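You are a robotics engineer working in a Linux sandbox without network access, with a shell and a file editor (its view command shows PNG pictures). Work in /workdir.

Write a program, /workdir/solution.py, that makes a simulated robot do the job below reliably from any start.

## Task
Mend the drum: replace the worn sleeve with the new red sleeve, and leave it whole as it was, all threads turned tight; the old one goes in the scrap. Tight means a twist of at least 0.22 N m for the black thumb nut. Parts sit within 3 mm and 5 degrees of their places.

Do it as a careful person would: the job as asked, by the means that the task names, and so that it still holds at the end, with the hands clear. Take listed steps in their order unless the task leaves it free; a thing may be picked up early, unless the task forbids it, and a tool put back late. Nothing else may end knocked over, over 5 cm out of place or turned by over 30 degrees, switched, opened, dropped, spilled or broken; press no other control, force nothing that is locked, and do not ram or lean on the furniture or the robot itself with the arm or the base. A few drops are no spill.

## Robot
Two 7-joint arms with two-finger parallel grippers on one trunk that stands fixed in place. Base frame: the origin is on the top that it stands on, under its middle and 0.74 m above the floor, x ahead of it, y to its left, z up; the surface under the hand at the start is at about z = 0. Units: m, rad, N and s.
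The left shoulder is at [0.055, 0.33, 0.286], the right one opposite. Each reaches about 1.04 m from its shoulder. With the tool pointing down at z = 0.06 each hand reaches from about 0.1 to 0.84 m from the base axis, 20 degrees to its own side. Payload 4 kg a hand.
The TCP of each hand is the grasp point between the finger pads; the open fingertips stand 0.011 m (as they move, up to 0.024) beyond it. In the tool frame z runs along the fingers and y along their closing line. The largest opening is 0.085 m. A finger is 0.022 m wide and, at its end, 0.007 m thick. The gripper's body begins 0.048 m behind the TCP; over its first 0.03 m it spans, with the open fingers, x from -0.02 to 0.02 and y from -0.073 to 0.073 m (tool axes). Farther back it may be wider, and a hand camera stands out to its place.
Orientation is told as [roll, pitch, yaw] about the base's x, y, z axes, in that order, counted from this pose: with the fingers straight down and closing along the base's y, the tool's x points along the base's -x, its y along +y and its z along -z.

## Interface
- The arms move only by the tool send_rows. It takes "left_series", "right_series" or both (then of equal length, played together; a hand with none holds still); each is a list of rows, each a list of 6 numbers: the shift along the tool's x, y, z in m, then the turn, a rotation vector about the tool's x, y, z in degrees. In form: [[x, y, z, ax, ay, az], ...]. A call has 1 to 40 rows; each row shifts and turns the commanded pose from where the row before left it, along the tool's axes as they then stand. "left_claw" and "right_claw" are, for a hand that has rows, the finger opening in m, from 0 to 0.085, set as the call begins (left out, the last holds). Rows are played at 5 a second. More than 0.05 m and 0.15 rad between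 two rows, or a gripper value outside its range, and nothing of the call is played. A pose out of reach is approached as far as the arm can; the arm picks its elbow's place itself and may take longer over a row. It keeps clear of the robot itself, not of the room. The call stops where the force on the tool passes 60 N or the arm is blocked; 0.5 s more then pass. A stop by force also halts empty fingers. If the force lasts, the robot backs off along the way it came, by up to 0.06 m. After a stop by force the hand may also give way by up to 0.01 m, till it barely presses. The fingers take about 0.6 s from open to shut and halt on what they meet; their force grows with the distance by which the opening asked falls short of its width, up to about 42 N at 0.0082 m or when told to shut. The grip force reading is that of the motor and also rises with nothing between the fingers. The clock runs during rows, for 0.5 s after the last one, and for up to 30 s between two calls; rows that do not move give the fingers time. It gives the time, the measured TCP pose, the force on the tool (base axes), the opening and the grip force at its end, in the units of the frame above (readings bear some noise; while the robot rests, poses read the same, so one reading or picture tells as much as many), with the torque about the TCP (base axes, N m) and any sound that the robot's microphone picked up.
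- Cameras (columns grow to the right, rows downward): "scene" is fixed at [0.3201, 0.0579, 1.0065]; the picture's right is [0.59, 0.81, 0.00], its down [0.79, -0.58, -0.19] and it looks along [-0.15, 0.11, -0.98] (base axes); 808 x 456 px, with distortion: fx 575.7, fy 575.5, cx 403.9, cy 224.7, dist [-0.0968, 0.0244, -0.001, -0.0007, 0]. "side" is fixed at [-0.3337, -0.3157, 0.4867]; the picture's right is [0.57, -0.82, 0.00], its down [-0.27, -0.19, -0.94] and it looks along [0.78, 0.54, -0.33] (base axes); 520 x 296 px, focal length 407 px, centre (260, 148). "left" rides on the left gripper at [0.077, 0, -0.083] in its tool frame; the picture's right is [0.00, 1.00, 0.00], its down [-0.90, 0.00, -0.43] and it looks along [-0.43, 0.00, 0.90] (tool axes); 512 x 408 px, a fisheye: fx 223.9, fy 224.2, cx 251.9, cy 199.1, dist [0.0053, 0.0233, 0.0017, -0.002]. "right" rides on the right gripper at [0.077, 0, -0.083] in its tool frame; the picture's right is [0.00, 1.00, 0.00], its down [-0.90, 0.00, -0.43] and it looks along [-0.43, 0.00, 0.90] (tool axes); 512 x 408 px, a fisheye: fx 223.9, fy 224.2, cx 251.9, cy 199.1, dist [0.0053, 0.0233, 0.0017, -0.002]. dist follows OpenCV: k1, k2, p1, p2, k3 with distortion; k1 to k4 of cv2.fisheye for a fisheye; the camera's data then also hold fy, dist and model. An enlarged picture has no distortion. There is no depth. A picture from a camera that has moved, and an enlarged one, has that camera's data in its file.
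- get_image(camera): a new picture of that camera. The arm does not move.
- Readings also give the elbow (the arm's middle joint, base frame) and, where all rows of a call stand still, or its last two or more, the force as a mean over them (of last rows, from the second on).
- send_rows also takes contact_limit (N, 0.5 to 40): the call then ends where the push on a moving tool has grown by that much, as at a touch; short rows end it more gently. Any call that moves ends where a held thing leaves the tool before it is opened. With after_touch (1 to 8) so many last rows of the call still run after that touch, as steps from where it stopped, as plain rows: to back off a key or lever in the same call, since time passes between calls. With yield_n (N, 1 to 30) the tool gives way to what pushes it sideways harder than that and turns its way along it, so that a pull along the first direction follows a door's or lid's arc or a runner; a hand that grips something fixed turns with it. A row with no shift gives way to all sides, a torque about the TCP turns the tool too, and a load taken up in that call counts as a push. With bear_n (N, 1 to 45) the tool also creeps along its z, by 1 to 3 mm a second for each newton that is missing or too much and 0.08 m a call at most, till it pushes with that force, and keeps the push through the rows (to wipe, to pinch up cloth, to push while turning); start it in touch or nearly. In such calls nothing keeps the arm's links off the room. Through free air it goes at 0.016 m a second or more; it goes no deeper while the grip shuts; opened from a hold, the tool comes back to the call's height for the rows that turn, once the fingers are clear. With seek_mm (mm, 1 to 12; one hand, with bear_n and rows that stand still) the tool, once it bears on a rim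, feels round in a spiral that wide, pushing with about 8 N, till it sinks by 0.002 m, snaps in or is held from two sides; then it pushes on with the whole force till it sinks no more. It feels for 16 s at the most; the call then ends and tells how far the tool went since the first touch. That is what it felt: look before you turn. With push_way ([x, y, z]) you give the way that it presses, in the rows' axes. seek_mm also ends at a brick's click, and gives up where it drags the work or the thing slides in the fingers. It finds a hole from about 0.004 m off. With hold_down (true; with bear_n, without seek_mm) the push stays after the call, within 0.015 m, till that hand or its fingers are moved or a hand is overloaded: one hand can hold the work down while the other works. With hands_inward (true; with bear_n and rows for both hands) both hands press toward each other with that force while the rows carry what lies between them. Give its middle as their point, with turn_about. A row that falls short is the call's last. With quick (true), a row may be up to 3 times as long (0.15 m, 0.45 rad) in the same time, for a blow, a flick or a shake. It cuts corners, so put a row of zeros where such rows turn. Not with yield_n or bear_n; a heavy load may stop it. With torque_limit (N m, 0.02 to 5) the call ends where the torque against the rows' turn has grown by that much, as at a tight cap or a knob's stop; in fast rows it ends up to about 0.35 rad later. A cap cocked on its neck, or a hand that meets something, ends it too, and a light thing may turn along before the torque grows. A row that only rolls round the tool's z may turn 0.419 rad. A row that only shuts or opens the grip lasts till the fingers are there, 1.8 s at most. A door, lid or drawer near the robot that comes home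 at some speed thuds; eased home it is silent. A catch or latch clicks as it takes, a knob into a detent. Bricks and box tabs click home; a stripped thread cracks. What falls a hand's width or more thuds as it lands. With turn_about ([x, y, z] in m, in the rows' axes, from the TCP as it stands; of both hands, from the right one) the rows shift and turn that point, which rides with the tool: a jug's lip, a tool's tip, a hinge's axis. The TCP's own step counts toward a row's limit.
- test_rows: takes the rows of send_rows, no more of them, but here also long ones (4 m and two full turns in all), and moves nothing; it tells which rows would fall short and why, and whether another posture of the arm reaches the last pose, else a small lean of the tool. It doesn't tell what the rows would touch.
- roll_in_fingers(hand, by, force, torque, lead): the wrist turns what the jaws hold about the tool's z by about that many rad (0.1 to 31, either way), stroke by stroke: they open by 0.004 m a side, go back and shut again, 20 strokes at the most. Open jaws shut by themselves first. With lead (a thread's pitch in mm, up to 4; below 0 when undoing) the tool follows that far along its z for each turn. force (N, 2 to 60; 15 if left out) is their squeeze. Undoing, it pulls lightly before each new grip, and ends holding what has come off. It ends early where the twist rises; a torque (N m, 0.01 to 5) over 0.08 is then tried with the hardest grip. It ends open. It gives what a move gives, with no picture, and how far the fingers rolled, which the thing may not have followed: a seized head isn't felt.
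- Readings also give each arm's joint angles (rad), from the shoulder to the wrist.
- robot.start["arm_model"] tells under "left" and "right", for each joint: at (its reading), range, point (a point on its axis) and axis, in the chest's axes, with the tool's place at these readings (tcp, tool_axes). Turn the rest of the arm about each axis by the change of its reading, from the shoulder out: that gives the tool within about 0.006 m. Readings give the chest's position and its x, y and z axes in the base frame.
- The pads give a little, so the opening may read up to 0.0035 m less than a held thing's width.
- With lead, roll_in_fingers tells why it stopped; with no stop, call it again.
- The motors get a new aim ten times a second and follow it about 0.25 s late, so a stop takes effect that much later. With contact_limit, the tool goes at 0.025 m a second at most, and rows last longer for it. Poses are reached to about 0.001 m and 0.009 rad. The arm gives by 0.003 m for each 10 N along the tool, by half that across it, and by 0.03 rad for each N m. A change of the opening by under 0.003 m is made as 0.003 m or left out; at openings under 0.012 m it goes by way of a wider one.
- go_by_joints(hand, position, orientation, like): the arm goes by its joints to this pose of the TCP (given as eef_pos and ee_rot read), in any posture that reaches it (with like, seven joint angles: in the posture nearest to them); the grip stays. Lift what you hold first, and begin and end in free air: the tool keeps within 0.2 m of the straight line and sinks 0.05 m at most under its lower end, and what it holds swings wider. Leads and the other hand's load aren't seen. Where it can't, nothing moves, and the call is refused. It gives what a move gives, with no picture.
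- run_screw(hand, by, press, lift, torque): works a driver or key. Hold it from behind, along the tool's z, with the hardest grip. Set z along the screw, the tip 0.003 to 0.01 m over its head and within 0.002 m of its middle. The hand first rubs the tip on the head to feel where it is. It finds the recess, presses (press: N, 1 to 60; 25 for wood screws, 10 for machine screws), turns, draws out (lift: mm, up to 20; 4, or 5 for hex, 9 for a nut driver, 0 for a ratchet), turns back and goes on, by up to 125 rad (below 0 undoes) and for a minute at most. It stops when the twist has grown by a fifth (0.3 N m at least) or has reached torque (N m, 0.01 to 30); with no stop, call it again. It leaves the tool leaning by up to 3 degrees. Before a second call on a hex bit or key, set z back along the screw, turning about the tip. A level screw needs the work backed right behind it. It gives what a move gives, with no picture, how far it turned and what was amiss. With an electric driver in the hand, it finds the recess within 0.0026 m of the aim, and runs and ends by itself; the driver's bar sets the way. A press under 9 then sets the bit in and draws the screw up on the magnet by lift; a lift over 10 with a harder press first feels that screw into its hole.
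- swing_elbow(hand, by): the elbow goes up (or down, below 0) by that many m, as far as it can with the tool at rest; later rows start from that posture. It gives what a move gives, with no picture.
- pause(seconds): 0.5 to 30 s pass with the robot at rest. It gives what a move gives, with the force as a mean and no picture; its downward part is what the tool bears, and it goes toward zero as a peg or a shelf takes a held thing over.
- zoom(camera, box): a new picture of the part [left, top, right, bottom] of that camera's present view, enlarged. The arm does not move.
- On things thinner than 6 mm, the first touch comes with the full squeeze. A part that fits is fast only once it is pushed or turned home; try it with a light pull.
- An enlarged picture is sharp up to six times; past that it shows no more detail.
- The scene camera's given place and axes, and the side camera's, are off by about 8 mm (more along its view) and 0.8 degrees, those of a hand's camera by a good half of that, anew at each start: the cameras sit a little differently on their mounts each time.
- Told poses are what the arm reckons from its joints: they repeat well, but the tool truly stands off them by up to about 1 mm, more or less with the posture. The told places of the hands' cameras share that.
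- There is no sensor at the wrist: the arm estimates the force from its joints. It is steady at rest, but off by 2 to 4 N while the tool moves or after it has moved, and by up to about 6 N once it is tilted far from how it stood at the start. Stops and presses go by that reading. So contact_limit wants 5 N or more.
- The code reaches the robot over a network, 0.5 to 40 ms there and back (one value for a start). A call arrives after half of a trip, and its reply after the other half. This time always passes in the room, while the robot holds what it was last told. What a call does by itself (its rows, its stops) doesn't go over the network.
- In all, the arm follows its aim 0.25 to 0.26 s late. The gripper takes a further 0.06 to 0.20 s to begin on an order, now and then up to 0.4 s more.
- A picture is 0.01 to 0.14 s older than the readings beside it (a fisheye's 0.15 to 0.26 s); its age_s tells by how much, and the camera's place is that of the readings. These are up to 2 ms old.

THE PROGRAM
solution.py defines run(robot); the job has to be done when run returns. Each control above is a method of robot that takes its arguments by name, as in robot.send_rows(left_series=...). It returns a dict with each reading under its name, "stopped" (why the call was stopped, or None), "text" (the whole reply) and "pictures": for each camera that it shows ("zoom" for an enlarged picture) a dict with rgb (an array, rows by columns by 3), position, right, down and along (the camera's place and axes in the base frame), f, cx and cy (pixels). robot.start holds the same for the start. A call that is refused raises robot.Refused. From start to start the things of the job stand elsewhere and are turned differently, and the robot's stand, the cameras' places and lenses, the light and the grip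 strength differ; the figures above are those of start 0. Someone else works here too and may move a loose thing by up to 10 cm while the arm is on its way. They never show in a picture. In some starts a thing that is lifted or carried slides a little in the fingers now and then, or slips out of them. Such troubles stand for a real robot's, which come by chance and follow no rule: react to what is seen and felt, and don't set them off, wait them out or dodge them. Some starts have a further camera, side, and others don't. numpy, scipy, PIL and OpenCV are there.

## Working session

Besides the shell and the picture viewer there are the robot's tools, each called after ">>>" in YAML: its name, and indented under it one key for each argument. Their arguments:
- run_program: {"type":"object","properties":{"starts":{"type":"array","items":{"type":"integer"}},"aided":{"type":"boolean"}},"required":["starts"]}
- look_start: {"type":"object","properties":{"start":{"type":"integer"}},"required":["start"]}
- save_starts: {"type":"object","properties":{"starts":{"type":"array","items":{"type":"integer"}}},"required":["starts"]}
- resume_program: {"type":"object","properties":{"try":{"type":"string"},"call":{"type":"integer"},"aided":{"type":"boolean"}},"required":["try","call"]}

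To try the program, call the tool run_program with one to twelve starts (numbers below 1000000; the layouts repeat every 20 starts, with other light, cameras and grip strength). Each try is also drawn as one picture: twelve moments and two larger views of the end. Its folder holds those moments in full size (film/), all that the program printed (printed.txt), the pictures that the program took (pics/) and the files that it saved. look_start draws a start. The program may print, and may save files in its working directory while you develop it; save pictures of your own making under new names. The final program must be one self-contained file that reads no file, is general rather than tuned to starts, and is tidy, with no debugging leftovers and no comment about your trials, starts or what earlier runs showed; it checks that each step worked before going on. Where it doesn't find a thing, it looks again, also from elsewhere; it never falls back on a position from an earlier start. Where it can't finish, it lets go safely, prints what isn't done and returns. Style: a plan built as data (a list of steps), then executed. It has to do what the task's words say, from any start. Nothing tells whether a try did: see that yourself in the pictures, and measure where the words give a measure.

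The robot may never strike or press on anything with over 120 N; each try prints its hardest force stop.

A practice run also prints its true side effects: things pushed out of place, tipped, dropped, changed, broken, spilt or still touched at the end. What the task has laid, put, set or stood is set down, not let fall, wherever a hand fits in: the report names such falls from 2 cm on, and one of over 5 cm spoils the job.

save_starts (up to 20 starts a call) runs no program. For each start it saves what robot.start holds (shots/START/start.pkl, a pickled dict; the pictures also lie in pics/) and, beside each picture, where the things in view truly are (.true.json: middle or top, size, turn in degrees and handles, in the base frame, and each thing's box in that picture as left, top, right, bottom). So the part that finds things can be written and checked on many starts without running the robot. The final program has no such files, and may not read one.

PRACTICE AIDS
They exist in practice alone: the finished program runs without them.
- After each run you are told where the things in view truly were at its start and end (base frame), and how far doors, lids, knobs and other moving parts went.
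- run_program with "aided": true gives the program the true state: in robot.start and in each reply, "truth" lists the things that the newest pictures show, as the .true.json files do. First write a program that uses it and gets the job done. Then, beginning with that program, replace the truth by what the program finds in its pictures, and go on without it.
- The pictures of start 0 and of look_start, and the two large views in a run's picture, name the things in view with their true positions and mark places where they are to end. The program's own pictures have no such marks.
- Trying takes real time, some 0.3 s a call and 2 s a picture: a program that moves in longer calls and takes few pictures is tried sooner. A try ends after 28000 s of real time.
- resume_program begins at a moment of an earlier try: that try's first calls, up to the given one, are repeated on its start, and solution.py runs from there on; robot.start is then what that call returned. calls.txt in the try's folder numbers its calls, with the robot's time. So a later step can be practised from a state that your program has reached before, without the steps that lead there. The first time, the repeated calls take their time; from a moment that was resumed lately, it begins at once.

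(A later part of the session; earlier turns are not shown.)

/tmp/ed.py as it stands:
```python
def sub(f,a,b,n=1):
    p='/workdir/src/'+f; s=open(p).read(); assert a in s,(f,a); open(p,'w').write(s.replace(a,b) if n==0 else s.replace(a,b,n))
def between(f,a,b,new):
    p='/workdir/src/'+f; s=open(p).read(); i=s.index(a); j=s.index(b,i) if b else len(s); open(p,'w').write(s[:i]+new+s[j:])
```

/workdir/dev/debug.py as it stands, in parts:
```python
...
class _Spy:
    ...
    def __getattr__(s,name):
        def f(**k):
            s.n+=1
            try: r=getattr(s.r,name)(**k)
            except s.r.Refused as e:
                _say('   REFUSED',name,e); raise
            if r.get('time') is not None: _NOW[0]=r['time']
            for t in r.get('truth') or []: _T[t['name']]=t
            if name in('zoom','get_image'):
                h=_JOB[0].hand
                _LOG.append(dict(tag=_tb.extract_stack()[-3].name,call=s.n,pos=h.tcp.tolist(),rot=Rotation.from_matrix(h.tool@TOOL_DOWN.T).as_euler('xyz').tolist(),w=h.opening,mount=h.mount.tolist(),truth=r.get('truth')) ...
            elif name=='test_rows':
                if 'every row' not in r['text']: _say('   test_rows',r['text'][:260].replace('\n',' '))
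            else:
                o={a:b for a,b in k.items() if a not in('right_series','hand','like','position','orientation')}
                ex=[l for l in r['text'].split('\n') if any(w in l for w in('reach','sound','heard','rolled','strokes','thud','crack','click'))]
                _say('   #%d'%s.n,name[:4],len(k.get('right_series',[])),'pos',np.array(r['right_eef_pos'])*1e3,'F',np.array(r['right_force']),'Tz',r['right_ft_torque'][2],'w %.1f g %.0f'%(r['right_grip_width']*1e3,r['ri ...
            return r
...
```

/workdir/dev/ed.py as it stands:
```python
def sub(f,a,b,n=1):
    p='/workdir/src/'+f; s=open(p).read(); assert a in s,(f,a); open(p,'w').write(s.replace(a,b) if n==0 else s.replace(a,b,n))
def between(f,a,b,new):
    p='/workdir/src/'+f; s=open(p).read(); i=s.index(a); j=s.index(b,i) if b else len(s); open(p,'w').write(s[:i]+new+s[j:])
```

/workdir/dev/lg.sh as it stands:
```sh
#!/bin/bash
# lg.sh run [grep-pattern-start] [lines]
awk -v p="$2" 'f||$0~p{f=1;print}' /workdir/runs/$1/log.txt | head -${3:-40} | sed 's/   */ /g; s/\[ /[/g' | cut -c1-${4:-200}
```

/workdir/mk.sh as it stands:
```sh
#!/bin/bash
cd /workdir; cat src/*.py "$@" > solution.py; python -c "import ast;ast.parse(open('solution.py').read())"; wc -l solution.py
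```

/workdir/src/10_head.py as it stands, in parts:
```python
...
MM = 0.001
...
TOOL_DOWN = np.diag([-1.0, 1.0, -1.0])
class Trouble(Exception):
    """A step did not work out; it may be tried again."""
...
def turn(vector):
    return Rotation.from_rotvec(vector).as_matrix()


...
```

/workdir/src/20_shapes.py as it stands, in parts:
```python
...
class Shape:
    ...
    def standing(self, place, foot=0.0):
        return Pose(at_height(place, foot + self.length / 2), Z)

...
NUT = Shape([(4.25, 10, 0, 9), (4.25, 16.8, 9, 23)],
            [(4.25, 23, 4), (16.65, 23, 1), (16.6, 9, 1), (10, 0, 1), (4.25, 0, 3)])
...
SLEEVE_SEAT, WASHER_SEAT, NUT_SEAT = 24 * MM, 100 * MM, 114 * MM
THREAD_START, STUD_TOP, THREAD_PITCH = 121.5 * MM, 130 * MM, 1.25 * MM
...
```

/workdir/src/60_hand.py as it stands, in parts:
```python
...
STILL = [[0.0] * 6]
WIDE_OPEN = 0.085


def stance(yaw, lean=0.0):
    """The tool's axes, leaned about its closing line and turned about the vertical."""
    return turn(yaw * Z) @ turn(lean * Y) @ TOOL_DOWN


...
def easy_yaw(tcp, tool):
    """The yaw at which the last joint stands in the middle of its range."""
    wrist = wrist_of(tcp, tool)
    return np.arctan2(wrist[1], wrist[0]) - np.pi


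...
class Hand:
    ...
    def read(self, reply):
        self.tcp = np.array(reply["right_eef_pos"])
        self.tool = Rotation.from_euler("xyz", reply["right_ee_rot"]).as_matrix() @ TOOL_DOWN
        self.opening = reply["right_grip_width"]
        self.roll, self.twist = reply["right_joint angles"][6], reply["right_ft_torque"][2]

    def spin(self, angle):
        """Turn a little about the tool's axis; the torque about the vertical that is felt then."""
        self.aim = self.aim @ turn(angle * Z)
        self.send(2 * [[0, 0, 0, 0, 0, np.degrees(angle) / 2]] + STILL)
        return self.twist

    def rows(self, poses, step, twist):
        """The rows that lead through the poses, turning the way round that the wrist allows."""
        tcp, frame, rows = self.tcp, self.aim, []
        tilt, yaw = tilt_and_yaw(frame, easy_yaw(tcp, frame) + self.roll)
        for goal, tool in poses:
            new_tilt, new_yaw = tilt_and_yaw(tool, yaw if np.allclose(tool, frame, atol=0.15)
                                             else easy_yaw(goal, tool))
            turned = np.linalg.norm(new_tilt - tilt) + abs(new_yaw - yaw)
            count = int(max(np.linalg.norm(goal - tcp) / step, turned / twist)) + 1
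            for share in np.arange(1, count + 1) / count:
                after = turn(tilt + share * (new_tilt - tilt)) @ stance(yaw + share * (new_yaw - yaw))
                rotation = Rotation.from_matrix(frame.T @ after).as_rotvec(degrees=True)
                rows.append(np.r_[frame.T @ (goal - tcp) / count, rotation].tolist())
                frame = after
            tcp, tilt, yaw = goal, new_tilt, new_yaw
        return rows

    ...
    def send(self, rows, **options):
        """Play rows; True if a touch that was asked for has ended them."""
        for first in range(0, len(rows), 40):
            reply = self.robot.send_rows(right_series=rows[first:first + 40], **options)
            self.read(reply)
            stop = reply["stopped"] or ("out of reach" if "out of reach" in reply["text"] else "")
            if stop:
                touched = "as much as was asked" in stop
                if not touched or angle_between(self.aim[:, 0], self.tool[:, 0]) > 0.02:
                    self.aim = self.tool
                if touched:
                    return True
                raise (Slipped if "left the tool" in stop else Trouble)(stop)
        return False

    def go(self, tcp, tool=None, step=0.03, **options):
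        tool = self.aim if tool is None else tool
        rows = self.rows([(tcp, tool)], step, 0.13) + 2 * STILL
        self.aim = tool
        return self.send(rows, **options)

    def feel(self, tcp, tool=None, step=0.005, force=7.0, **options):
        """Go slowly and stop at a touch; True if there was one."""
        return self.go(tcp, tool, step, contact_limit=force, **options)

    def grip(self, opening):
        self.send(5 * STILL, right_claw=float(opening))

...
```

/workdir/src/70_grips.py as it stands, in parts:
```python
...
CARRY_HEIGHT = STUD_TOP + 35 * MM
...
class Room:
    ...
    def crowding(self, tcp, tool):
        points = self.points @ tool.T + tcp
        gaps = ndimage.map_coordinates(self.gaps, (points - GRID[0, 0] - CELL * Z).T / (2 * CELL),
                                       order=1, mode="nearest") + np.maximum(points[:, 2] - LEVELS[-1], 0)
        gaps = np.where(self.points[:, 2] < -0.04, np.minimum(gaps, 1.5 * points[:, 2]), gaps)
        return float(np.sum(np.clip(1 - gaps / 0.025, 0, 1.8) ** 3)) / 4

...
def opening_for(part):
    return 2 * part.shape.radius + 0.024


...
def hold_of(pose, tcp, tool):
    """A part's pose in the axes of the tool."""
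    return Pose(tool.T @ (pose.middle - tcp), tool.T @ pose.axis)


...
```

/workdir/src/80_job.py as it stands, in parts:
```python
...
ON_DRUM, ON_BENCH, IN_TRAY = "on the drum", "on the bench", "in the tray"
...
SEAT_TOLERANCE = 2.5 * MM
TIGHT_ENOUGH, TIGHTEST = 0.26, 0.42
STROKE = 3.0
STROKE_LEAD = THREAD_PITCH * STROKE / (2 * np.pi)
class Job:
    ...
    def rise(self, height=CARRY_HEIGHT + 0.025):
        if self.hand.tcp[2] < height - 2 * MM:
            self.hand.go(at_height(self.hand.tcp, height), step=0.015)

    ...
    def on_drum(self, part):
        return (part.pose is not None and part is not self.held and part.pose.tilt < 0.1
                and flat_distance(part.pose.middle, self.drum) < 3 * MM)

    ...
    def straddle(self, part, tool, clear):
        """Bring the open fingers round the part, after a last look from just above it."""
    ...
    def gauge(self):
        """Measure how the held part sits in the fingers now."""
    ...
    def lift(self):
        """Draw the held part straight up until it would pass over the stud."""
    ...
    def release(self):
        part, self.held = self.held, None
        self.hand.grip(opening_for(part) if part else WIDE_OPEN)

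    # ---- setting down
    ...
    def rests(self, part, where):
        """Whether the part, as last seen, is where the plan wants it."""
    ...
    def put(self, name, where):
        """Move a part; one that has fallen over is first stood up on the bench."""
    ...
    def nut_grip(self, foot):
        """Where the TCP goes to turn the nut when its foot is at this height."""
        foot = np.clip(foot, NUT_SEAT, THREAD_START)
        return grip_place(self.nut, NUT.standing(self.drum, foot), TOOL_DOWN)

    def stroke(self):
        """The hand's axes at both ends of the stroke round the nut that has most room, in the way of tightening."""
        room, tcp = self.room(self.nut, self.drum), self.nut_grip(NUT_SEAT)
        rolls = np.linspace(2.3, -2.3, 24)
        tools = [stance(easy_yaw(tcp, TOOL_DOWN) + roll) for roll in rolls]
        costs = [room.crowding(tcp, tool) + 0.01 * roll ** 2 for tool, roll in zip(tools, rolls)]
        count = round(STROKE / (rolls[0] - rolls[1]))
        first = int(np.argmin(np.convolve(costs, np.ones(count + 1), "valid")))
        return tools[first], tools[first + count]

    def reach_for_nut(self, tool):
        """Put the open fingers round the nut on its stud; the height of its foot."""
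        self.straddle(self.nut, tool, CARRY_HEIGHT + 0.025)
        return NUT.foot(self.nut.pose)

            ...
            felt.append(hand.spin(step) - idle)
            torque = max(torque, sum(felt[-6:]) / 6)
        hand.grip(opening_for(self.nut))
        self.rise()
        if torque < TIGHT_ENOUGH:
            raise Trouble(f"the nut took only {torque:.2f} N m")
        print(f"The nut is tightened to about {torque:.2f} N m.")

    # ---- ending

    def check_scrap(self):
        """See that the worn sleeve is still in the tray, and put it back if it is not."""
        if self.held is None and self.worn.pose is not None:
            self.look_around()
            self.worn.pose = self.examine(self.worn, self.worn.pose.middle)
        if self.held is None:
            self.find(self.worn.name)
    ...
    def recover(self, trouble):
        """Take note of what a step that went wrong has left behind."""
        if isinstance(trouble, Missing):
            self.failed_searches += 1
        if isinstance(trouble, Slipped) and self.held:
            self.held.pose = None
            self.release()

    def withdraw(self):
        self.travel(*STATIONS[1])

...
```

```bash
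cd /workdir; for r in 11 1 13; do echo; dev/lg.sh 017_start$r "== screw the nut" 140 125 | grep -E "glance|limit=0" | tail -n +10 | head -14; done
```

```text
 902.9 #385 send 26 pos [200.7 -45. 144.5] F [-0.9 0.1 1.8] Tz 0.22 w 32.7 g 34 el 0.69 limit=0.25 stopped in row 3 (right ha
 905.7 glance nut pic 83 q 0.78 world [200.6 -45.5 128.9] tilt 0.3 true [202. -46. 130.] 0
 916.1 #393 send 26 pos [201.1 -44.8 144.3] F [-1.2 -1.1 1.4] Tz 0.13 w 33.4 g 33 el 0.69 limit=0.25 stopped in row 6 (right 
 919.1 glance nut pic 84 q 0.78 world [200.7 -45.3 128.5] tilt 0.2 true [202. -46. 129.] 0
 933.2 #401 send 26 pos [202.1 -46.2 143.3] F [4.6 -1.2 1. ] Tz 0.03 w 33.4 g 34 el 0.69 limit=0.25 
 948.8 #405 send 26 pos [204.2 -47. 143.5] F [6.7 -6.6 9.5] Tz -0.02 w 33.4 g 34 el 0.69 limit=0.25 
 965.0 #409 send 26 pos [205.8 -47.8 141. ] F [9.3 -7.1 3.3] Tz -0.17 w 33.1 g 34 el 0.69 limit=0.25 
 978.9 #413 send 26 pos [202.2 -39.9 141.5] F [-2.6 0.6 3. ] Tz 0.19 w 33.1 g 34 el 0.69 limit=0.25 stopped in row 11 (right 
 981.8 glance nut pic 85 q 0.77 world [200.7 -45.4 127. ] tilt 0.3 true [202. -46. 127.] 0
 997.0 #421 send 26 pos [202.8 -46.6 142.6] F [4.7 -4.4 7. ] Tz 0.01 w 32.7 g 34 el 0.69 limit=0.25 
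1013.5 #425 send 26 pos [205. -47.4 140.1] F [7.7 -6.9 2.1] Tz 0.06 w 33.4 g 34 el 0.69 limit=0.25 
1029.0 #429 send 26 pos [207. -48.3 140.1] F [12.9 -9.3 1. ] Tz -0.05 w 33.4 g 34 el 0.69 limit=0.25 
1040.4 #433 send 26 pos [198.9 -38.2 140.6] F [-2.3 2.5 3.5] Tz 0.01 w 33.1 g 34 el 0.69 limit=0.25 stopped in row 7 (right h

 808.1 #371 send 26 pos [327.7 108.5 143.2] F [9.7 4.6 0.3] Tz 0.02 w 33.7 g 39 el 0.62 limit=0.25 
 824.5 #375 send 26 pos [328.2 107.9 142.9] F [11.2 8.2 2. ] Tz -0.12 w 32.8 g 40 el 0.63 limit=0.25 
 842.2 #379 send 26 pos [327.7 108.4 143.6] F [13.6 11.1 3.5] Tz 0.03 w 32.8 g 40 el 0.62 limit=0.25 
 857.6 #383 send 26 pos [327.3 108.5 139.9] F [18.3 16.5 -0.6] Tz -0.12 w 32.8 g 40 el 0.62 limit=0.25 
 873.4 #387 send 26 pos [326.1 109.2 143.4] F [16.4 14.7 1.9] Tz -0.09 w 32.8 g 40 el 0.63 limit=0.25 
 889.0 #391 send 26 pos [323.9 110.1 139.9] F [16.6 21.5 1.2] Tz 0.08 w 32.8 g 39 el 0.62 limit=0.25 
 906.6 #395 send 26 pos [323.4 110.5 138.7] F [19.7 24.2 -3.2] Tz 0.12 w 32.8 g 39 el 0.62 limit=0.25 
 922.6 #399 send 26 pos [326.2 108.8 143.8] F [16.6 20.7 3.8] Tz -0.01 w 33.1 g 40 el 0.63 limit=0.25 
 941.2 #403 send 26 pos [323.5 110.1 137.8] F [0.1 0.5 2.1] Tz -0.09 w 32.8 g 40 el 0.62 limit=0.25 stopped in row 25 (right 
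 946.8 glance nut pic 93 q 0.83 world [324.2 109.5 126.8] tilt 0.2 true [325. 110. 127.] 0
 960.7 #411 send 26 pos [325.5 109.6 141.4] F [3.1 2.2 2.1] Tz 0.08 w 33.7 g 39 el 0.62 limit=0.25 
 977.6 #415 send 26 pos [326.3 109.2 141.7] F [3.5 3.9 0.6] Tz 0.0 w 33.1 g 40 el 0.62 limit=0.25 
 992.9 #419 send 26 pos [326.4 109.2 142.3] F [-1.1 -0.2 1.3] Tz -0.26 w 33.1 g 40 el 0.62 limit=0.25 stopped in row 25 (righ
 998.5 glance nut pic 94 q 0.82 world [324.3 109.5 125. ] tilt 0.3 true [325. 110. 125.] 0

 935.5 #388 send 26 pos [205.6 -46.6 142.9] F [11.2 11.5 -0.5] Tz 0.04 w 32.9 g 29 el 0.69 limit=0.25 
 951.3 #392 send 26 pos [207.6 -46.6 142.9] F [15.4 12. 0.1] Tz -0.09 w 32.9 g 29 el 0.69 limit=0.25 
 962.2 #396 send 26 pos [194.9 -43. 143.3] F [-0.1 -1.5 -0.4] Tz 0.14 w 33.7 g 29 el 0.68 limit=0.25 stopped in row 3 (right 
 965.0 glance nut pic 74 q 0.81 world [200.8 -46.2 129.4] tilt 0.2 true [202. -46. 129.] 0
 978.6 #404 send 26 pos [202. -46.2 144.8] F [0.9 2.7 0.7] Tz 0.15 w 33.7 g 29 el 0.69 limit=0.25 
 997.2 #408 send 26 pos [202.2 -46.2 144.7] F [1.5 1.7 4.5] Tz 0.11 w 34.0 g 29 el 0.69 limit=0.25 
1012.5 #412 send 26 pos [204.1 -46.3 141.9] F [3.9 3.9 0.6] Tz 0.01 w 33.7 g 29 el 0.69 limit=0.25 
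1028.5 #416 send 26 pos [204.3 -46.3 144.9] F [5.5 1.7 3.1] Tz 0.12 w 32.9 g 29 el 0.69 limit=0.25 
1043.9 #420 send 26 pos [204.7 -46.3 140.1] F [9.7 6. -1.9] Tz 0.11 w 33.7 g 29 el 0.69 limit=0.25 
1059.4 #424 send 26 pos [206.1 -46.6 144.8] F [10.1 3.1 7.3] Tz 0.08 w 34.0 g 29 el 0.69 limit=0.25 
1072.4 #428 send 26 pos [199.2 -41.3 138.8] F [-0.8 -0.9 0. ] Tz -0.02 w 33.7 g 29 el 0.68 limit=0.25 stopped in row 8 (right
1075.3 glance nut pic 75 q 0.80 world [200.7 -45.7 125.7] tilt 0.2 true [202. -46. 125.] 0
1084.5 #436 send 26 pos [200.6 -45.8 141.5] F [-1.1 -1. 1.3] Tz -0.17 w 33.7 g 29 el 0.68 limit=0.25 stopped in row 3 (right 
1087.3 glance nut pic 76 q 0.80 world [200.8 -46. 125.6] tilt 0.2 true [202. -46. 125.] 0
```

```bash
cd /workdir; python - <<'E'
exec(open('/workdir/dev/ed.py').read())
between('60_hand.py','    def spin(','    def rows(','''    def spin(self, angle, advance=0.0, **options):
        """Turn about the tool's axis while moving along it; True if a torque limit has ended that."""
        count = int(abs(angle) / 0.13) + 2
        self.aim = self.aim @ turn(angle * Z)
        return self.send(count * [[0, 0, advance / count, 0, 0, np.degrees(angle) / count]] + STILL, **options)

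    def torque_after(self, angle):
        self.spin(angle)
        return self.twist

''')
sub('60_hand.py','touched = "as much as was asked" in stop','touched = "as much as was asked" in stop or "by the amount asked" in stop')
sub('60_hand.py','"""Play rows; True if a touch that was asked for has ended them."""','"""Play rows; True if a limit of force or torque that was asked for has ended them."""')
sub('60_hand.py','self.roll, self.twist = reply["right_joint angles"][6], reply["right_ft_torque"][2]','''self.roll, self.twist = reply["right_joint angles"][6], reply["right_ft_torque"][2]
        self.squeeze = reply["right_grasp_force"]''')
between('80_job.py','    def stroke(self)','    def reach_for_nut','''    def stroke_start(self, way):
        """The hand's axes for beginning the stroke round the nut that has most room; way 1 is tightening."""
        room, tcp = self.room(self.nut, self.drum), self.nut_grip(NUT_SEAT)
        rolls = way * np.linspace(2.3, -2.3, 24)
        tools = [stance(easy_yaw(tcp, TOOL_DOWN) + roll) for roll in rolls]
        costs = [room.crowding(tcp, tool) + 0.01 * roll ** 2 for tool, roll in zip(tools, rolls)]
        stroke = np.ones(round(STROKE / abs(rolls[1] - rolls[0])) + 1)
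        return tools[int(np.argmin(np.convolve(costs, stroke, "valid")))]

''')
between('80_job.py','    def reach_for_nut','    # ---- ending','''    def reach_for_nut(self, way):
        """Put the open fingers round the nut on its stud; the height of its foot."""
        self.straddle(self.nut, self.stroke_start(way), CARRY_HEIGHT + 0.025)
        return np.clip(NUT.foot(self.nut.pose), NUT_SEAT, THREAD_START)

    def turn_nut(self, foot, goal, **options):
        """Turn the nut by as many strokes as lie between two heights, or until two in a row have been stiff."""
        hand, way, stiff = self.hand, 1 if goal < foot else -1, 0
        tool = self.stroke_start(way)
        for _ in range(int(abs(goal - foot) / STROKE_LEAD) + 1):
            tcp = self.nut_grip(foot)
            foot -= way * STROKE_LEAD
            hand.go(tcp, tool)
            hand.grip(0.0)
            stiff = stiff + 1 if hand.spin(way * STROKE, tcp[2] - self.nut_grip(foot)[2], **options) else 0
            hand.grip(2 * NUT.radius + 0.012)
            hand.go(hand.tcp, tool)
            self.nut.pose = NUT.standing(self.drum, np.clip(foot, NUT_SEAT, THREAD_START))
            if stiff == 2:
                return

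    def unscrew(self):
        """Undo the nut until a light pull lifts it, and take it off."""
        hand, nut = self.hand, self.nut
        if not self.on_drum(nut):
            return
        for _ in range(3):
            self.turn_nut(self.reach_for_nut(-1), THREAD_START + 1 * MM)
            hand.grip(0.0)
            hold = hold_of(nut.pose, hand.tcp, hand.tool)
            if not hand.feel(hand.tcp + 8 * MM * Z, step=1 * MM, force=10):
                self.held, self.hold = nut, hold
                self.gauge()
                self.lift()
                return
            self.release()
        raise Trouble("the nut does not come off its thread")

    def run_down(self):
        """Screw the nut down its stud until it meets the washer."""
        if not self.rests(self.nut, ON_DRUM):
            self.put("nut", ON_DRUM)
        foot = self.reach_for_nut(1)
        for _ in range(4):
            self.turn_nut(foot, NUT_SEAT - 3 * MM, torque_limit=0.25)
            foot = self.reach_for_nut(1)
            if foot < NUT_SEAT + SEAT_TOLERANCE:
                return
        self.unscrew()
        raise Trouble("the nut does not run down its thread")

    def tighten(self):
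        """Turn the nut on in small steps with the hardest grip, and measure the torque as a mean over several."""
        hand, step, felt, torque = self.hand, np.radians(2), [], 0.0
        if np.linalg.norm(hand.tcp - self.nut_grip(NUT_SEAT)) > 6 * MM:
            self.run_down()
        idle = np.mean([hand.torque_after(step) for _ in range(8)])
        hand.grip(0.0)
        while len(felt) < 32 and torque < TIGHTEST:
            felt.append(hand.torque_after(step) - idle)
            torque = max(torque, sum(felt[-6:]) / 6)
        hand.grip(opening_for(self.nut))
        self.rise()
        if torque < TIGHT_ENOUGH:
            raise Trouble(f"the nut took only {torque:.2f} N m")
        print(f"The nut is tightened to about {torque:.2f} N m.")

''')
sub('80_job.py','''            self.held.pose = None
            self.release()
''','''            self.held.pose = None
            self.release()
        elif self.held is None and self.hand.squeeze > 5:
            self.release()
''')
sub('80_job.py','''        part, self.held = self.held, None
        self.hand.grip(opening_for(part) if part else WIDE_OPEN)
''','''        part, self.held = self.held, None
        self.hand.grip(opening_for(part or self.nut))
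''')
sub('60_hand.py','WIDE_OPEN = 0.085\n','')
E
sed -i "s/'TOUCH' if 'as was asked' in (r\['stopped'\] or '')/'TOUCH' if ' asked' in (r['stopped'] or '')/" dev/debug.py; ./mk.sh dev/debug.py
```

```text
1481 solution.py
```

>>> run_program:
  starts: [13,11,1,14,3,4]
  aided: true

```text
start 13: the program ran to its end; ended at 899 s after 427 calls; force stops 0; side effects: none; picture: runs/018_start13/film.png
truly, at the start (base frame, m): red sleeve middle [0.054, -0.112, 0.038], turned -42.0 degrees; clamp washer middle [0.202, -0.046, 0.107], turned -135.0 degrees; black thumb nut middle [0.202, -0.046, 0.125], turned -135.0 degrees; worn sleeve middle [0.202, -0.046, 0.062], turned -135.0 degrees; scrap top [0.251, 0.153, 0.004], turned -160.0 degrees; leaflet middle [0.36, -0.134, 0.133], turned -143.0 degrees; scrap tray middle [0.251, 0.153, 0.015], turned -160.0 degrees
truly, at the end (base frame, m): red sleeve middle [0.202, -0.046, 0.062], turned 3.0 degrees; clamp washer middle [0.201, -0.046, 0.107], turned -167.0 degrees; black thumb nut middle [0.202, -0.046, 0.125], turned -42.0 degrees; worn sleeve middle [0.255, 0.151, 0.042], turned -135.0 degrees; scrap top [0.251, 0.153, 0.004], turned -160.0 degrees; leaflet middle [0.36, -0.134, 0.133], turned -143.0 degrees; scrap tray middle [0.251, 0.153, 0.015], turned -160.0 degrees; wide green sleeve middle [0.074, -0.23, 0.038], turned 45.0 degrees
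put the washer back: the washer is no longer where it was
The nut is tightened to about 0.43 N m.
The drum has its new sleeve, and the worn one is in the scrap.
t 899.5 pics 91

start 11: the program ran to its end; ended at 877 s after 404 calls; force stops 0; side effects: none; picture: runs/018_start11/film.png
truly, at the start (base frame, m): red sleeve middle [0.222, -0.141, 0.038], turned 99.0 degrees; clamp washer middle [0.202, -0.046, 0.107], turned -135.0 degrees; black thumb nut middle [0.202, -0.046, 0.125], turned -135.0 degrees; worn sleeve middle [0.202, -0.046, 0.062], turned -135.0 degrees; scrap top [0.257, 0.12, 0.004], turned -103.0 degrees; leaflet middle [0.362, -0.216, 0.133], turned -134.0 degrees; scrap tray middle [0.257, 0.12, 0.015], turned -103.0 degrees; wide green sleeve middle [0.074, -0.23, 0.038], turned 45.0 degrees
truly, at the end (base frame, m): red sleeve middle [0.201, -0.046, 0.062], turned 100.0 degrees; clamp washer middle [0.202, -0.046, 0.107], turned -46.0 degrees; black thumb nut middle [0.202, -0.046, 0.125], turned -28.0 degrees; worn sleeve middle [0.256, 0.12, 0.042], turned -135.0 degrees; scrap top [0.257, 0.12, 0.004], turned -103.0 degrees; scrap tray middle [0.257, 0.12, 0.015], turned -103.0 degrees; leaflet middle [0.362, -0.216, 0.133], turned -134.0 degrees; wide green sleeve middle [0.074, -0.23, 0.038], turned 45.0 degrees
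The nut is tightened to about 0.46 N m.
The drum has its new sleeve, and the worn one is in the scrap.
t 876.8 pics 78

start 1: the program ran to its end; ended at 966 s after 459 calls; force stops 0; side effects: none; picture: runs/018_start1/film.png
truly, at the start (base frame, m): red sleeve middle [0.306, -0.016, 0.038], turned -146.0 degrees; clamp washer middle [0.325, 0.11, 0.107], turned -90.0 degrees; black thumb nut middle [0.325, 0.11, 0.125], turned -90.0 degrees; worn sleeve middle [0.325, 0.11, 0.062], turned -90.0 degrees; scrap top [0.379, 0.298, 0.004], turned -91.0 degrees; scrap tray middle [0.379, 0.298, 0.015], turned -91.0 degrees; wide green sleeve middle [0.365, -0.11, 0.038], turned 90.0 degrees; leaflet middle [0.566, 0.143, 0.133], turned -87.0 degrees
truly, at the end (base frame, m): red sleeve middle [0.326, 0.11, 0.062], turned -144.0 degrees; clamp washer middle [0.325, 0.11, 0.107], turned -102.0 degrees; black thumb nut middle [0.325, 0.11, 0.125], turned -65.0 degrees; worn sleeve middle [0.381, 0.296, 0.042], turned -90.0 degrees; scrap top [0.379, 0.298, 0.004], turned -91.0 degrees; wide green sleeve middle [0.365, -0.11, 0.038], turned 90.0 degrees; domed knob middle [0.295, -0.27, 0.016], turned 90.0 degrees
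set the washer aside: stopped in row 8 (right hand): the held thing left the tool; the commanded pose is now the measured one
put the washer back: the washer is no longer where it was
The nut is tightened to about 0.44 N m.
The drum has its new sleeve, and the worn one is in the scrap.
t 965.8 pics 105

start 14: the program ran to its end; ended at 911 s after 438 calls; force stops 0; side effects: none; picture: runs/018_start14/film.png
truly, at the start (base frame, m): red sleeve middle [0.174, -0.159, 0.038], turned -133.0 degrees; clamp washer middle [0.202, -0.046, 0.107], turned -135.0 degrees; black thumb nut middle [0.202, -0.046, 0.125], turned -135.0 degrees; worn sleeve middle [0.202, -0.046, 0.062], turned -135.0 degrees; scrap top [0.232, 0.12, 0.004], turned -119.0 degrees; leaflet middle [0.42, -0.14, 0.133], turned -132.0 degrees; scrap tray middle [0.232, 0.12, 0.015], turned -119.0 degrees; wide green sleeve middle [0.074, -0.23, 0.038], turned 45.0 degrees
truly, at the end (base frame, m): red sleeve middle [0.201, -0.046, 0.062], turned -133.0 degrees; clamp washer middle [0.201, -0.046, 0.107], turned -48.0 degrees; black thumb nut middle [0.202, -0.046, 0.125], turned -130.0 degrees; worn sleeve middle [0.232, 0.121, 0.042], turned -131.0 degrees; scrap top [0.232, 0.12, 0.004], turned -119.0 degrees; scrap tray middle [0.232, 0.12, 0.015], turned -119.0 degrees; leaflet middle [0.42, -0.14, 0.133], turned -132.0 degrees; wide green sleeve middle [0.074, -0.23, 0.038], turned 45.0 degrees
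put the washer back: the washer is not in the fingers
The nut is tightened to about 0.46 N m.
The drum has its new sleeve, and the worn one is in the scrap.
t 911.4 pics 92

start 3: the program ran to its end; ended at 889 s after 418 calls; force stops 0; side effects: none; picture: runs/018_start3/film.png
truly, at the start (base frame, m): red sleeve middle [0.389, -0.017, 0.038], turned -15.0 degrees; clamp washer middle [0.375, 0.11, 0.107], turned -90.0 degrees; black thumb nut middle [0.375, 0.11, 0.125], turned -90.0 degrees; worn sleeve middle [0.375, 0.11, 0.062], turned -90.0 degrees; scrap top [0.303, 0.306, 0.004], turned -53.0 degrees; wide green sleeve middle [0.415, -0.11, 0.038], turned 90.0 degrees; leaflet middle [0.599, 0.048, 0.133], turned -89.0 degrees; domed knob middle [0.345, -0.27, 0.016], turned 90.0 degrees; scrap tray middle [0.303, 0.306, 0.015], turned -53.0 degrees; red cone ring middle [0.415, -0.27, 0.012], turned -90.0 degrees; label barrel middle [0.415, -0.34, 0.015], turned -90.0 degrees; brown foot ring middle [0.345, -0.34, 0.011], turned -90.0 degrees
truly, at the end (base frame, m): red sleeve middle [0.375, 0.11, 0.062], turned -28.0 degrees; clamp washer middle [0.375, 0.11, 0.107], turned -91.0 degrees; black thumb nut middle [0.375, 0.11, 0.125], turned 118.0 degrees; worn sleeve middle [0.306, 0.305, 0.042], turned -83.0 degrees; scrap top [0.303, 0.306, 0.004], turned -53.0 degrees; wide green sleeve middle [0.415, -0.11, 0.038], turned 90.0 degrees; scrap tray middle [0.303, 0.306, 0.015], turned -53.0 degrees
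slide the red sleeve on: the red sleeve is no longer where it was
The nut is tightened to about 0.44 N m.
The drum has its new sleeve, and the worn one is in the scrap.
t 889.1 pics 88

start 4: the program ran to its end; ended at 869 s after 409 calls; force stops 0; side effects: none; picture: runs/018_start4/film.png
truly, at the start (base frame, m): red sleeve middle [0.339, -0.034, 0.038], turned 134.0 degrees; clamp washer middle [0.325, 0.11, 0.107], turned -90.0 degrees; black thumb nut middle [0.325, 0.11, 0.125], turned -90.0 degrees; worn sleeve middle [0.325, 0.11, 0.062], turned -90.0 degrees; scrap top [0.242, 0.279, 0.004], turned -54.0 degrees; wide green sleeve middle [0.365, -0.11, 0.038], turned 90.0 degrees; leaflet middle [0.568, 0.13, 0.133], turned -92.0 degrees; red cone ring middle [0.365, -0.27, 0.012], turned -90.0 degrees; domed knob middle [0.295, -0.27, 0.016], turned 90.0 degrees; scrap tray middle [0.242, 0.279, 0.015], turned -54.0 degrees; label barrel middle [0.365, -0.34, 0.015], turned -90.0 degrees; brown foot ring middle [0.295, -0.34, 0.011], turned -90.0 degrees
truly, at the end (base frame, m): red sleeve middle [0.325, 0.111, 0.062], turned 134.0 degrees; clamp washer middle [0.325, 0.111, 0.107], turned -30.0 degrees; black thumb nut middle [0.325, 0.11, 0.125], turned 117.0 degrees; worn sleeve middle [0.244, 0.282, 0.042], turned -90.0 degrees; scrap top [0.242, 0.279, 0.004], turned -54.0 degrees; wide green sleeve middle [0.365, -0.11, 0.038], turned 90.0 degrees; scrap tray middle [0.242, 0.279, 0.015], turned -54.0 degrees; domed knob middle [0.295, -0.27, 0.016], turned 90.0 degrees; leaflet middle [0.568, 0.13, 0.133], turned -92.0 degrees
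The nut is tightened to about 0.43 N m.
The drum has its new sleeve, and the worn one is in the scrap.
t 869.4 pics 79
```

View /workdir/runs/018_start13/film.png

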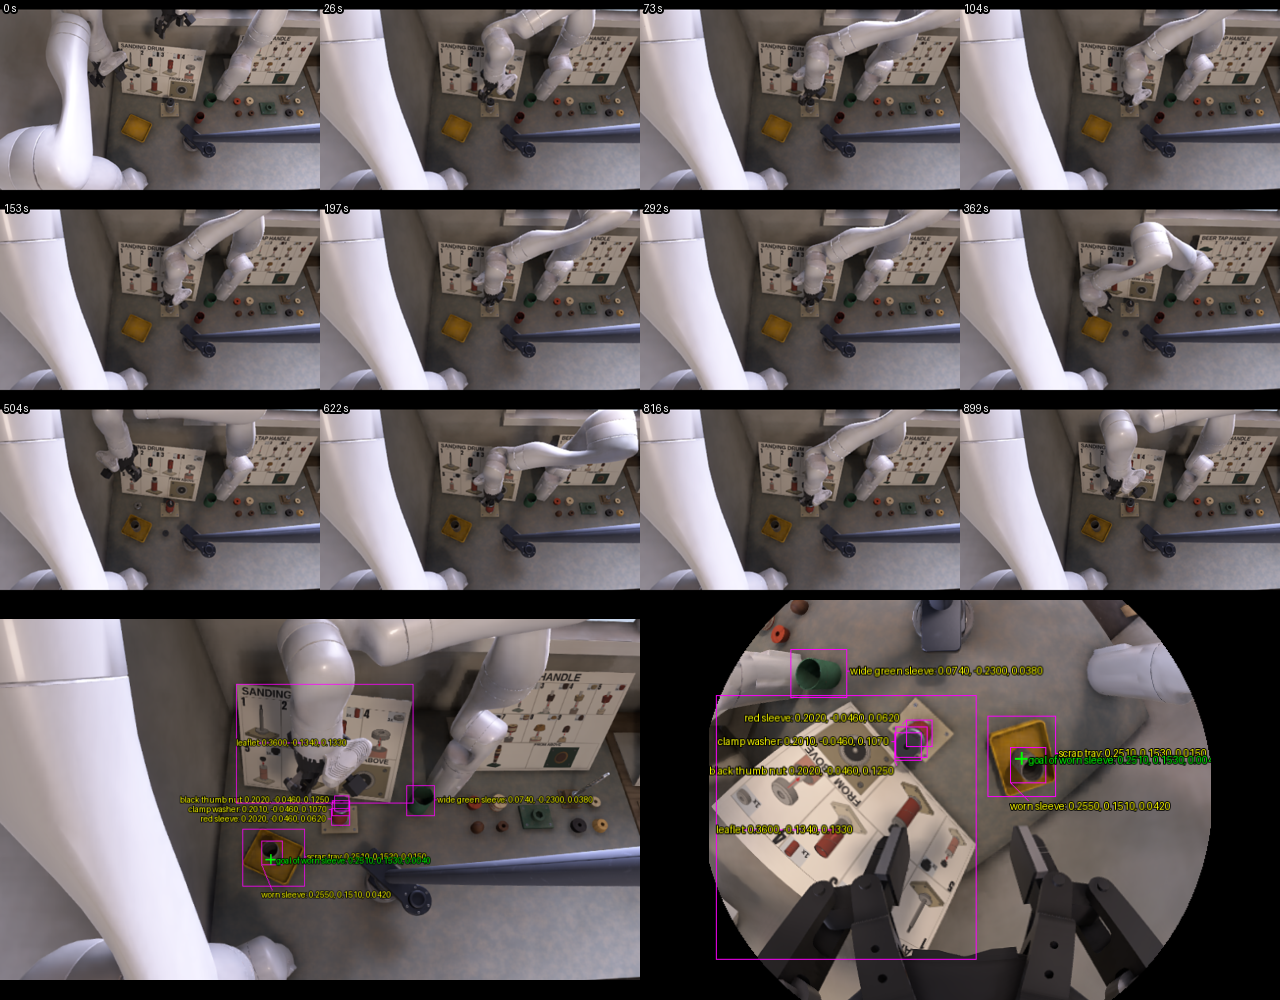

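```bash
cd /workdir; for r in 13 11 1 14 3 4; do echo -n "$r: "; dev/lg.sh 018_start$r "== tighten" 60 200 | awk '/== check/{exit} {for(i=1;i<NF;i++) if($i=="Tz") printf "%s ",$(i+1); }'; echo; dev/lg.sh 018_start$r "== screw the nut" 140 200 | awk '/== tighten/{exit} /limit=0.25/{printf "%s", ($0~/TOUCH/)?"S":"."} /glance/{printf "|"}'; echo; done; dev/lg.sh 018_start14 "== put the washer back" 26 150
```

```text
13: 0.2 0.2 0.08 0.05 0.0 0.0 0.13 0.14 0.08 0.23 0.34 0.2 0.54 0.42 0.4 0.37 0.37 0.21 0.38 0.32 0.42 0.53 0.49 0.46 0.55 0.42 0.7 0.07 -0.01 
|.....S.......SS|
11: 0.06 0.04 0.0 0.01 -0.03 -0.04 -0.02 0.0 -0.05 -0.05 0.15 0.24 0.24 0.26 0.43 0.23 0.56 0.15 0.36 0.13 0.71 0.28 0.3 0.37 0.42 0.69 0.03 -0.2 
|.........S..S.SS|
1: 0.05 -0.12 0.08 -0.07 -0.07 -0.02 -0.05 -0.06 -0.14 0.29 0.25 0.09 0.22 0.12 0.07 0.11 0.19 0.26 0.33 0.28 0.42 0.27 0.54 0.3 0.35 0.55 -0.09 -0.12 
|............SS|
14: -0.05 -0.05 -0.09 -0.07 -0.05 -0.09 -0.05 -0.06 -0.31 0.17 0.38 0.56 0.55 0.76 0.17 0.02 
|....SS|S........SS|
3: -0.13 -0.06 -0.08 -0.04 -0.08 -0.06 -0.12 -0.11 -0.18 0.24 0.38 0.37 0.32 0.13 0.28 0.12 0.08 0.48 0.41 0.2 0.26 0.68 -0.15 -0.09 
|S............SS|
4: 0.16 0.03 -0.04 0.2 0.12 0.16 -0.21 -0.16 0.1 0.23 0.35 0.31 0.35 0.25 0.34 0.19 0.24 0.13 0.26 0.29 0.53 0.39 0.62 0.46 0.5 -0.06 -0.14 
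|.SS|.......S.S..SS|
 461.3 == put the washer back
 463.1 #217 send 6 pos [202.6 -44.6 190.3] F [-1.3 -0.8 0.8] Tz -0.05 w 66.8 g 0 el 0.66 
 463.1 grip washer cost 0.09 yaw -1.31 lean -12
 466.8 #219 send 15 pos [363.2 73.5 191.1] F [-0.6 -1.4 0.9] Tz -0.03 w 66.8 g 0 el 0.60 
 472.7 #220 send 27 pos [363.6 73.6 70.6] F [0.2 -1.5 2.4] Tz 0.09 w 66.8 g 0 el 0.55 limit=10 _claw=0.0669 
 472.7 glance washer pic 54 q 0.77 world [364.9 70.3 7. ] tilt 0.0 true [365. 71. 7.] 0
 474.3 #222 send 5 pos [363.9 72.8 55.7] F [-0.5 0.7 0.7] Tz 0.25 w 66.8 g 0 el 0.55 limit=7 
 476.4 #223 send 8 pos [364.4 72.4 25.9] F [-0.8 -1.3 1.6] Tz 0.08 w 66.8 g 0 el 0.53 limit=7 
 477.5 #224 send 3 pos [364.5 72.5 26. ] F [-0.7 -1.3 1.7] Tz 0.09 w 66.8 g 0 el 0.53 
 479.4 #225 send 5 pos [364.4 72.5 26. ] F [-0.8 -1.4 1.7] Tz 0.08 w 34.8 g 0 el 0.53 _claw=0.035 
 479.4 !! TROUBLE Slipped the washer is not in the fingers
 481.4 #226 send 5 pos [364.4 72.5 26. ] F [-0.7 -1.3 1.8] Tz 0.08 w 66.8 g 0 el 0.53 _claw=0.0669 
 484.5 #227 send 13 pos [364.3 72.9 190.2] F [0. -0.9 1. ] Tz -0.13 w 66.8 g 0 el 0.60 
 487.8 #228 send 14 pos [280.9 -171. 339.4] F [-0.4 -0.4 1.7] Tz -0.13 w 66.8 g 0 el 0.70 
 490.1 #230 send 9 pos [208.6 20.3 339.9] F [0. -2. 2.2] Tz -0.17 w 66.8 g 0 el 0.70 
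 492.2 #232 send 8 pos [208.8 189.4 339.6] F [-0.8 0.2 2.4] Tz -0.02 w 66.8 g 0 el 0.64 
 495.5 #234 send 14 pos [250.3 190.2 340.1] F [-0.7 -0.2 2.7] Tz -0.04 w 66.8 g 0 el 0.62 
 497.6 #236 send 8 pos [350.9 50.4 341.1] F [0. -1.5 2.2] Tz -0.09 w 66.8 g 0 el 0.66 
 499.9 #238 send 9 pos [221. -81.1 338.6] F [-1. 0.1 1. ] Tz -0.15 w 66.8 g 0 el 0.71 
 501.7 #240 send 3 pos [221.2 -80.9 338.5] F [-1.7 0.2 1.3] Tz -0.15 w 66.8 g 0 el 0.71 
 504.0 #242 send 9 pos [350. 51.7 341.5] F [-0.8 -1.5 1.1] Tz -0.16 w 66.8 g 0 el 0.66 
 507.3 #244 send 14 pos [208.9 18.3 339.8] F [-0.4 -0.5 1.6] Tz -0.2 w 66.8 g 0 el 0.70 
 507.3 examine washer pic 63 q 0.37 NONE true [428. 82. 7.] 0 [330. 0. 0.]
 511.4 #246 send 14 pos [350.5 52.1 341.2] F [-0.9 -2.3 2.3] Tz -0.14 w 66.8 g 0 el 0.66 
 513.7 #248 send 9 pos [221.5 -82.8 338.5] F [-1.4 -0.2 0.3] Tz 0.16 w 66.8 g 0 el 0.71 
 516.7 #250 send 12 pos [248.3 190.6 339.6] F [-0.5 -1.1 1. ] Tz -0.08 w 66.8 g 0 el 0.62 
```

```bash
cd /workdir; sed -i "s/'el %.2f'%r\['right_elbow'\]\[2\]/'el %.2f %.2f %.2f'%tuple(r['right_elbow'])/" dev/debug.py; ./mk.sh dev/debug.py; grep -h -i -E "crack|thud|click|sound" runs/018_*/log.txt | cut -c1-250 | head
```

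```text
1481 solution.py
```

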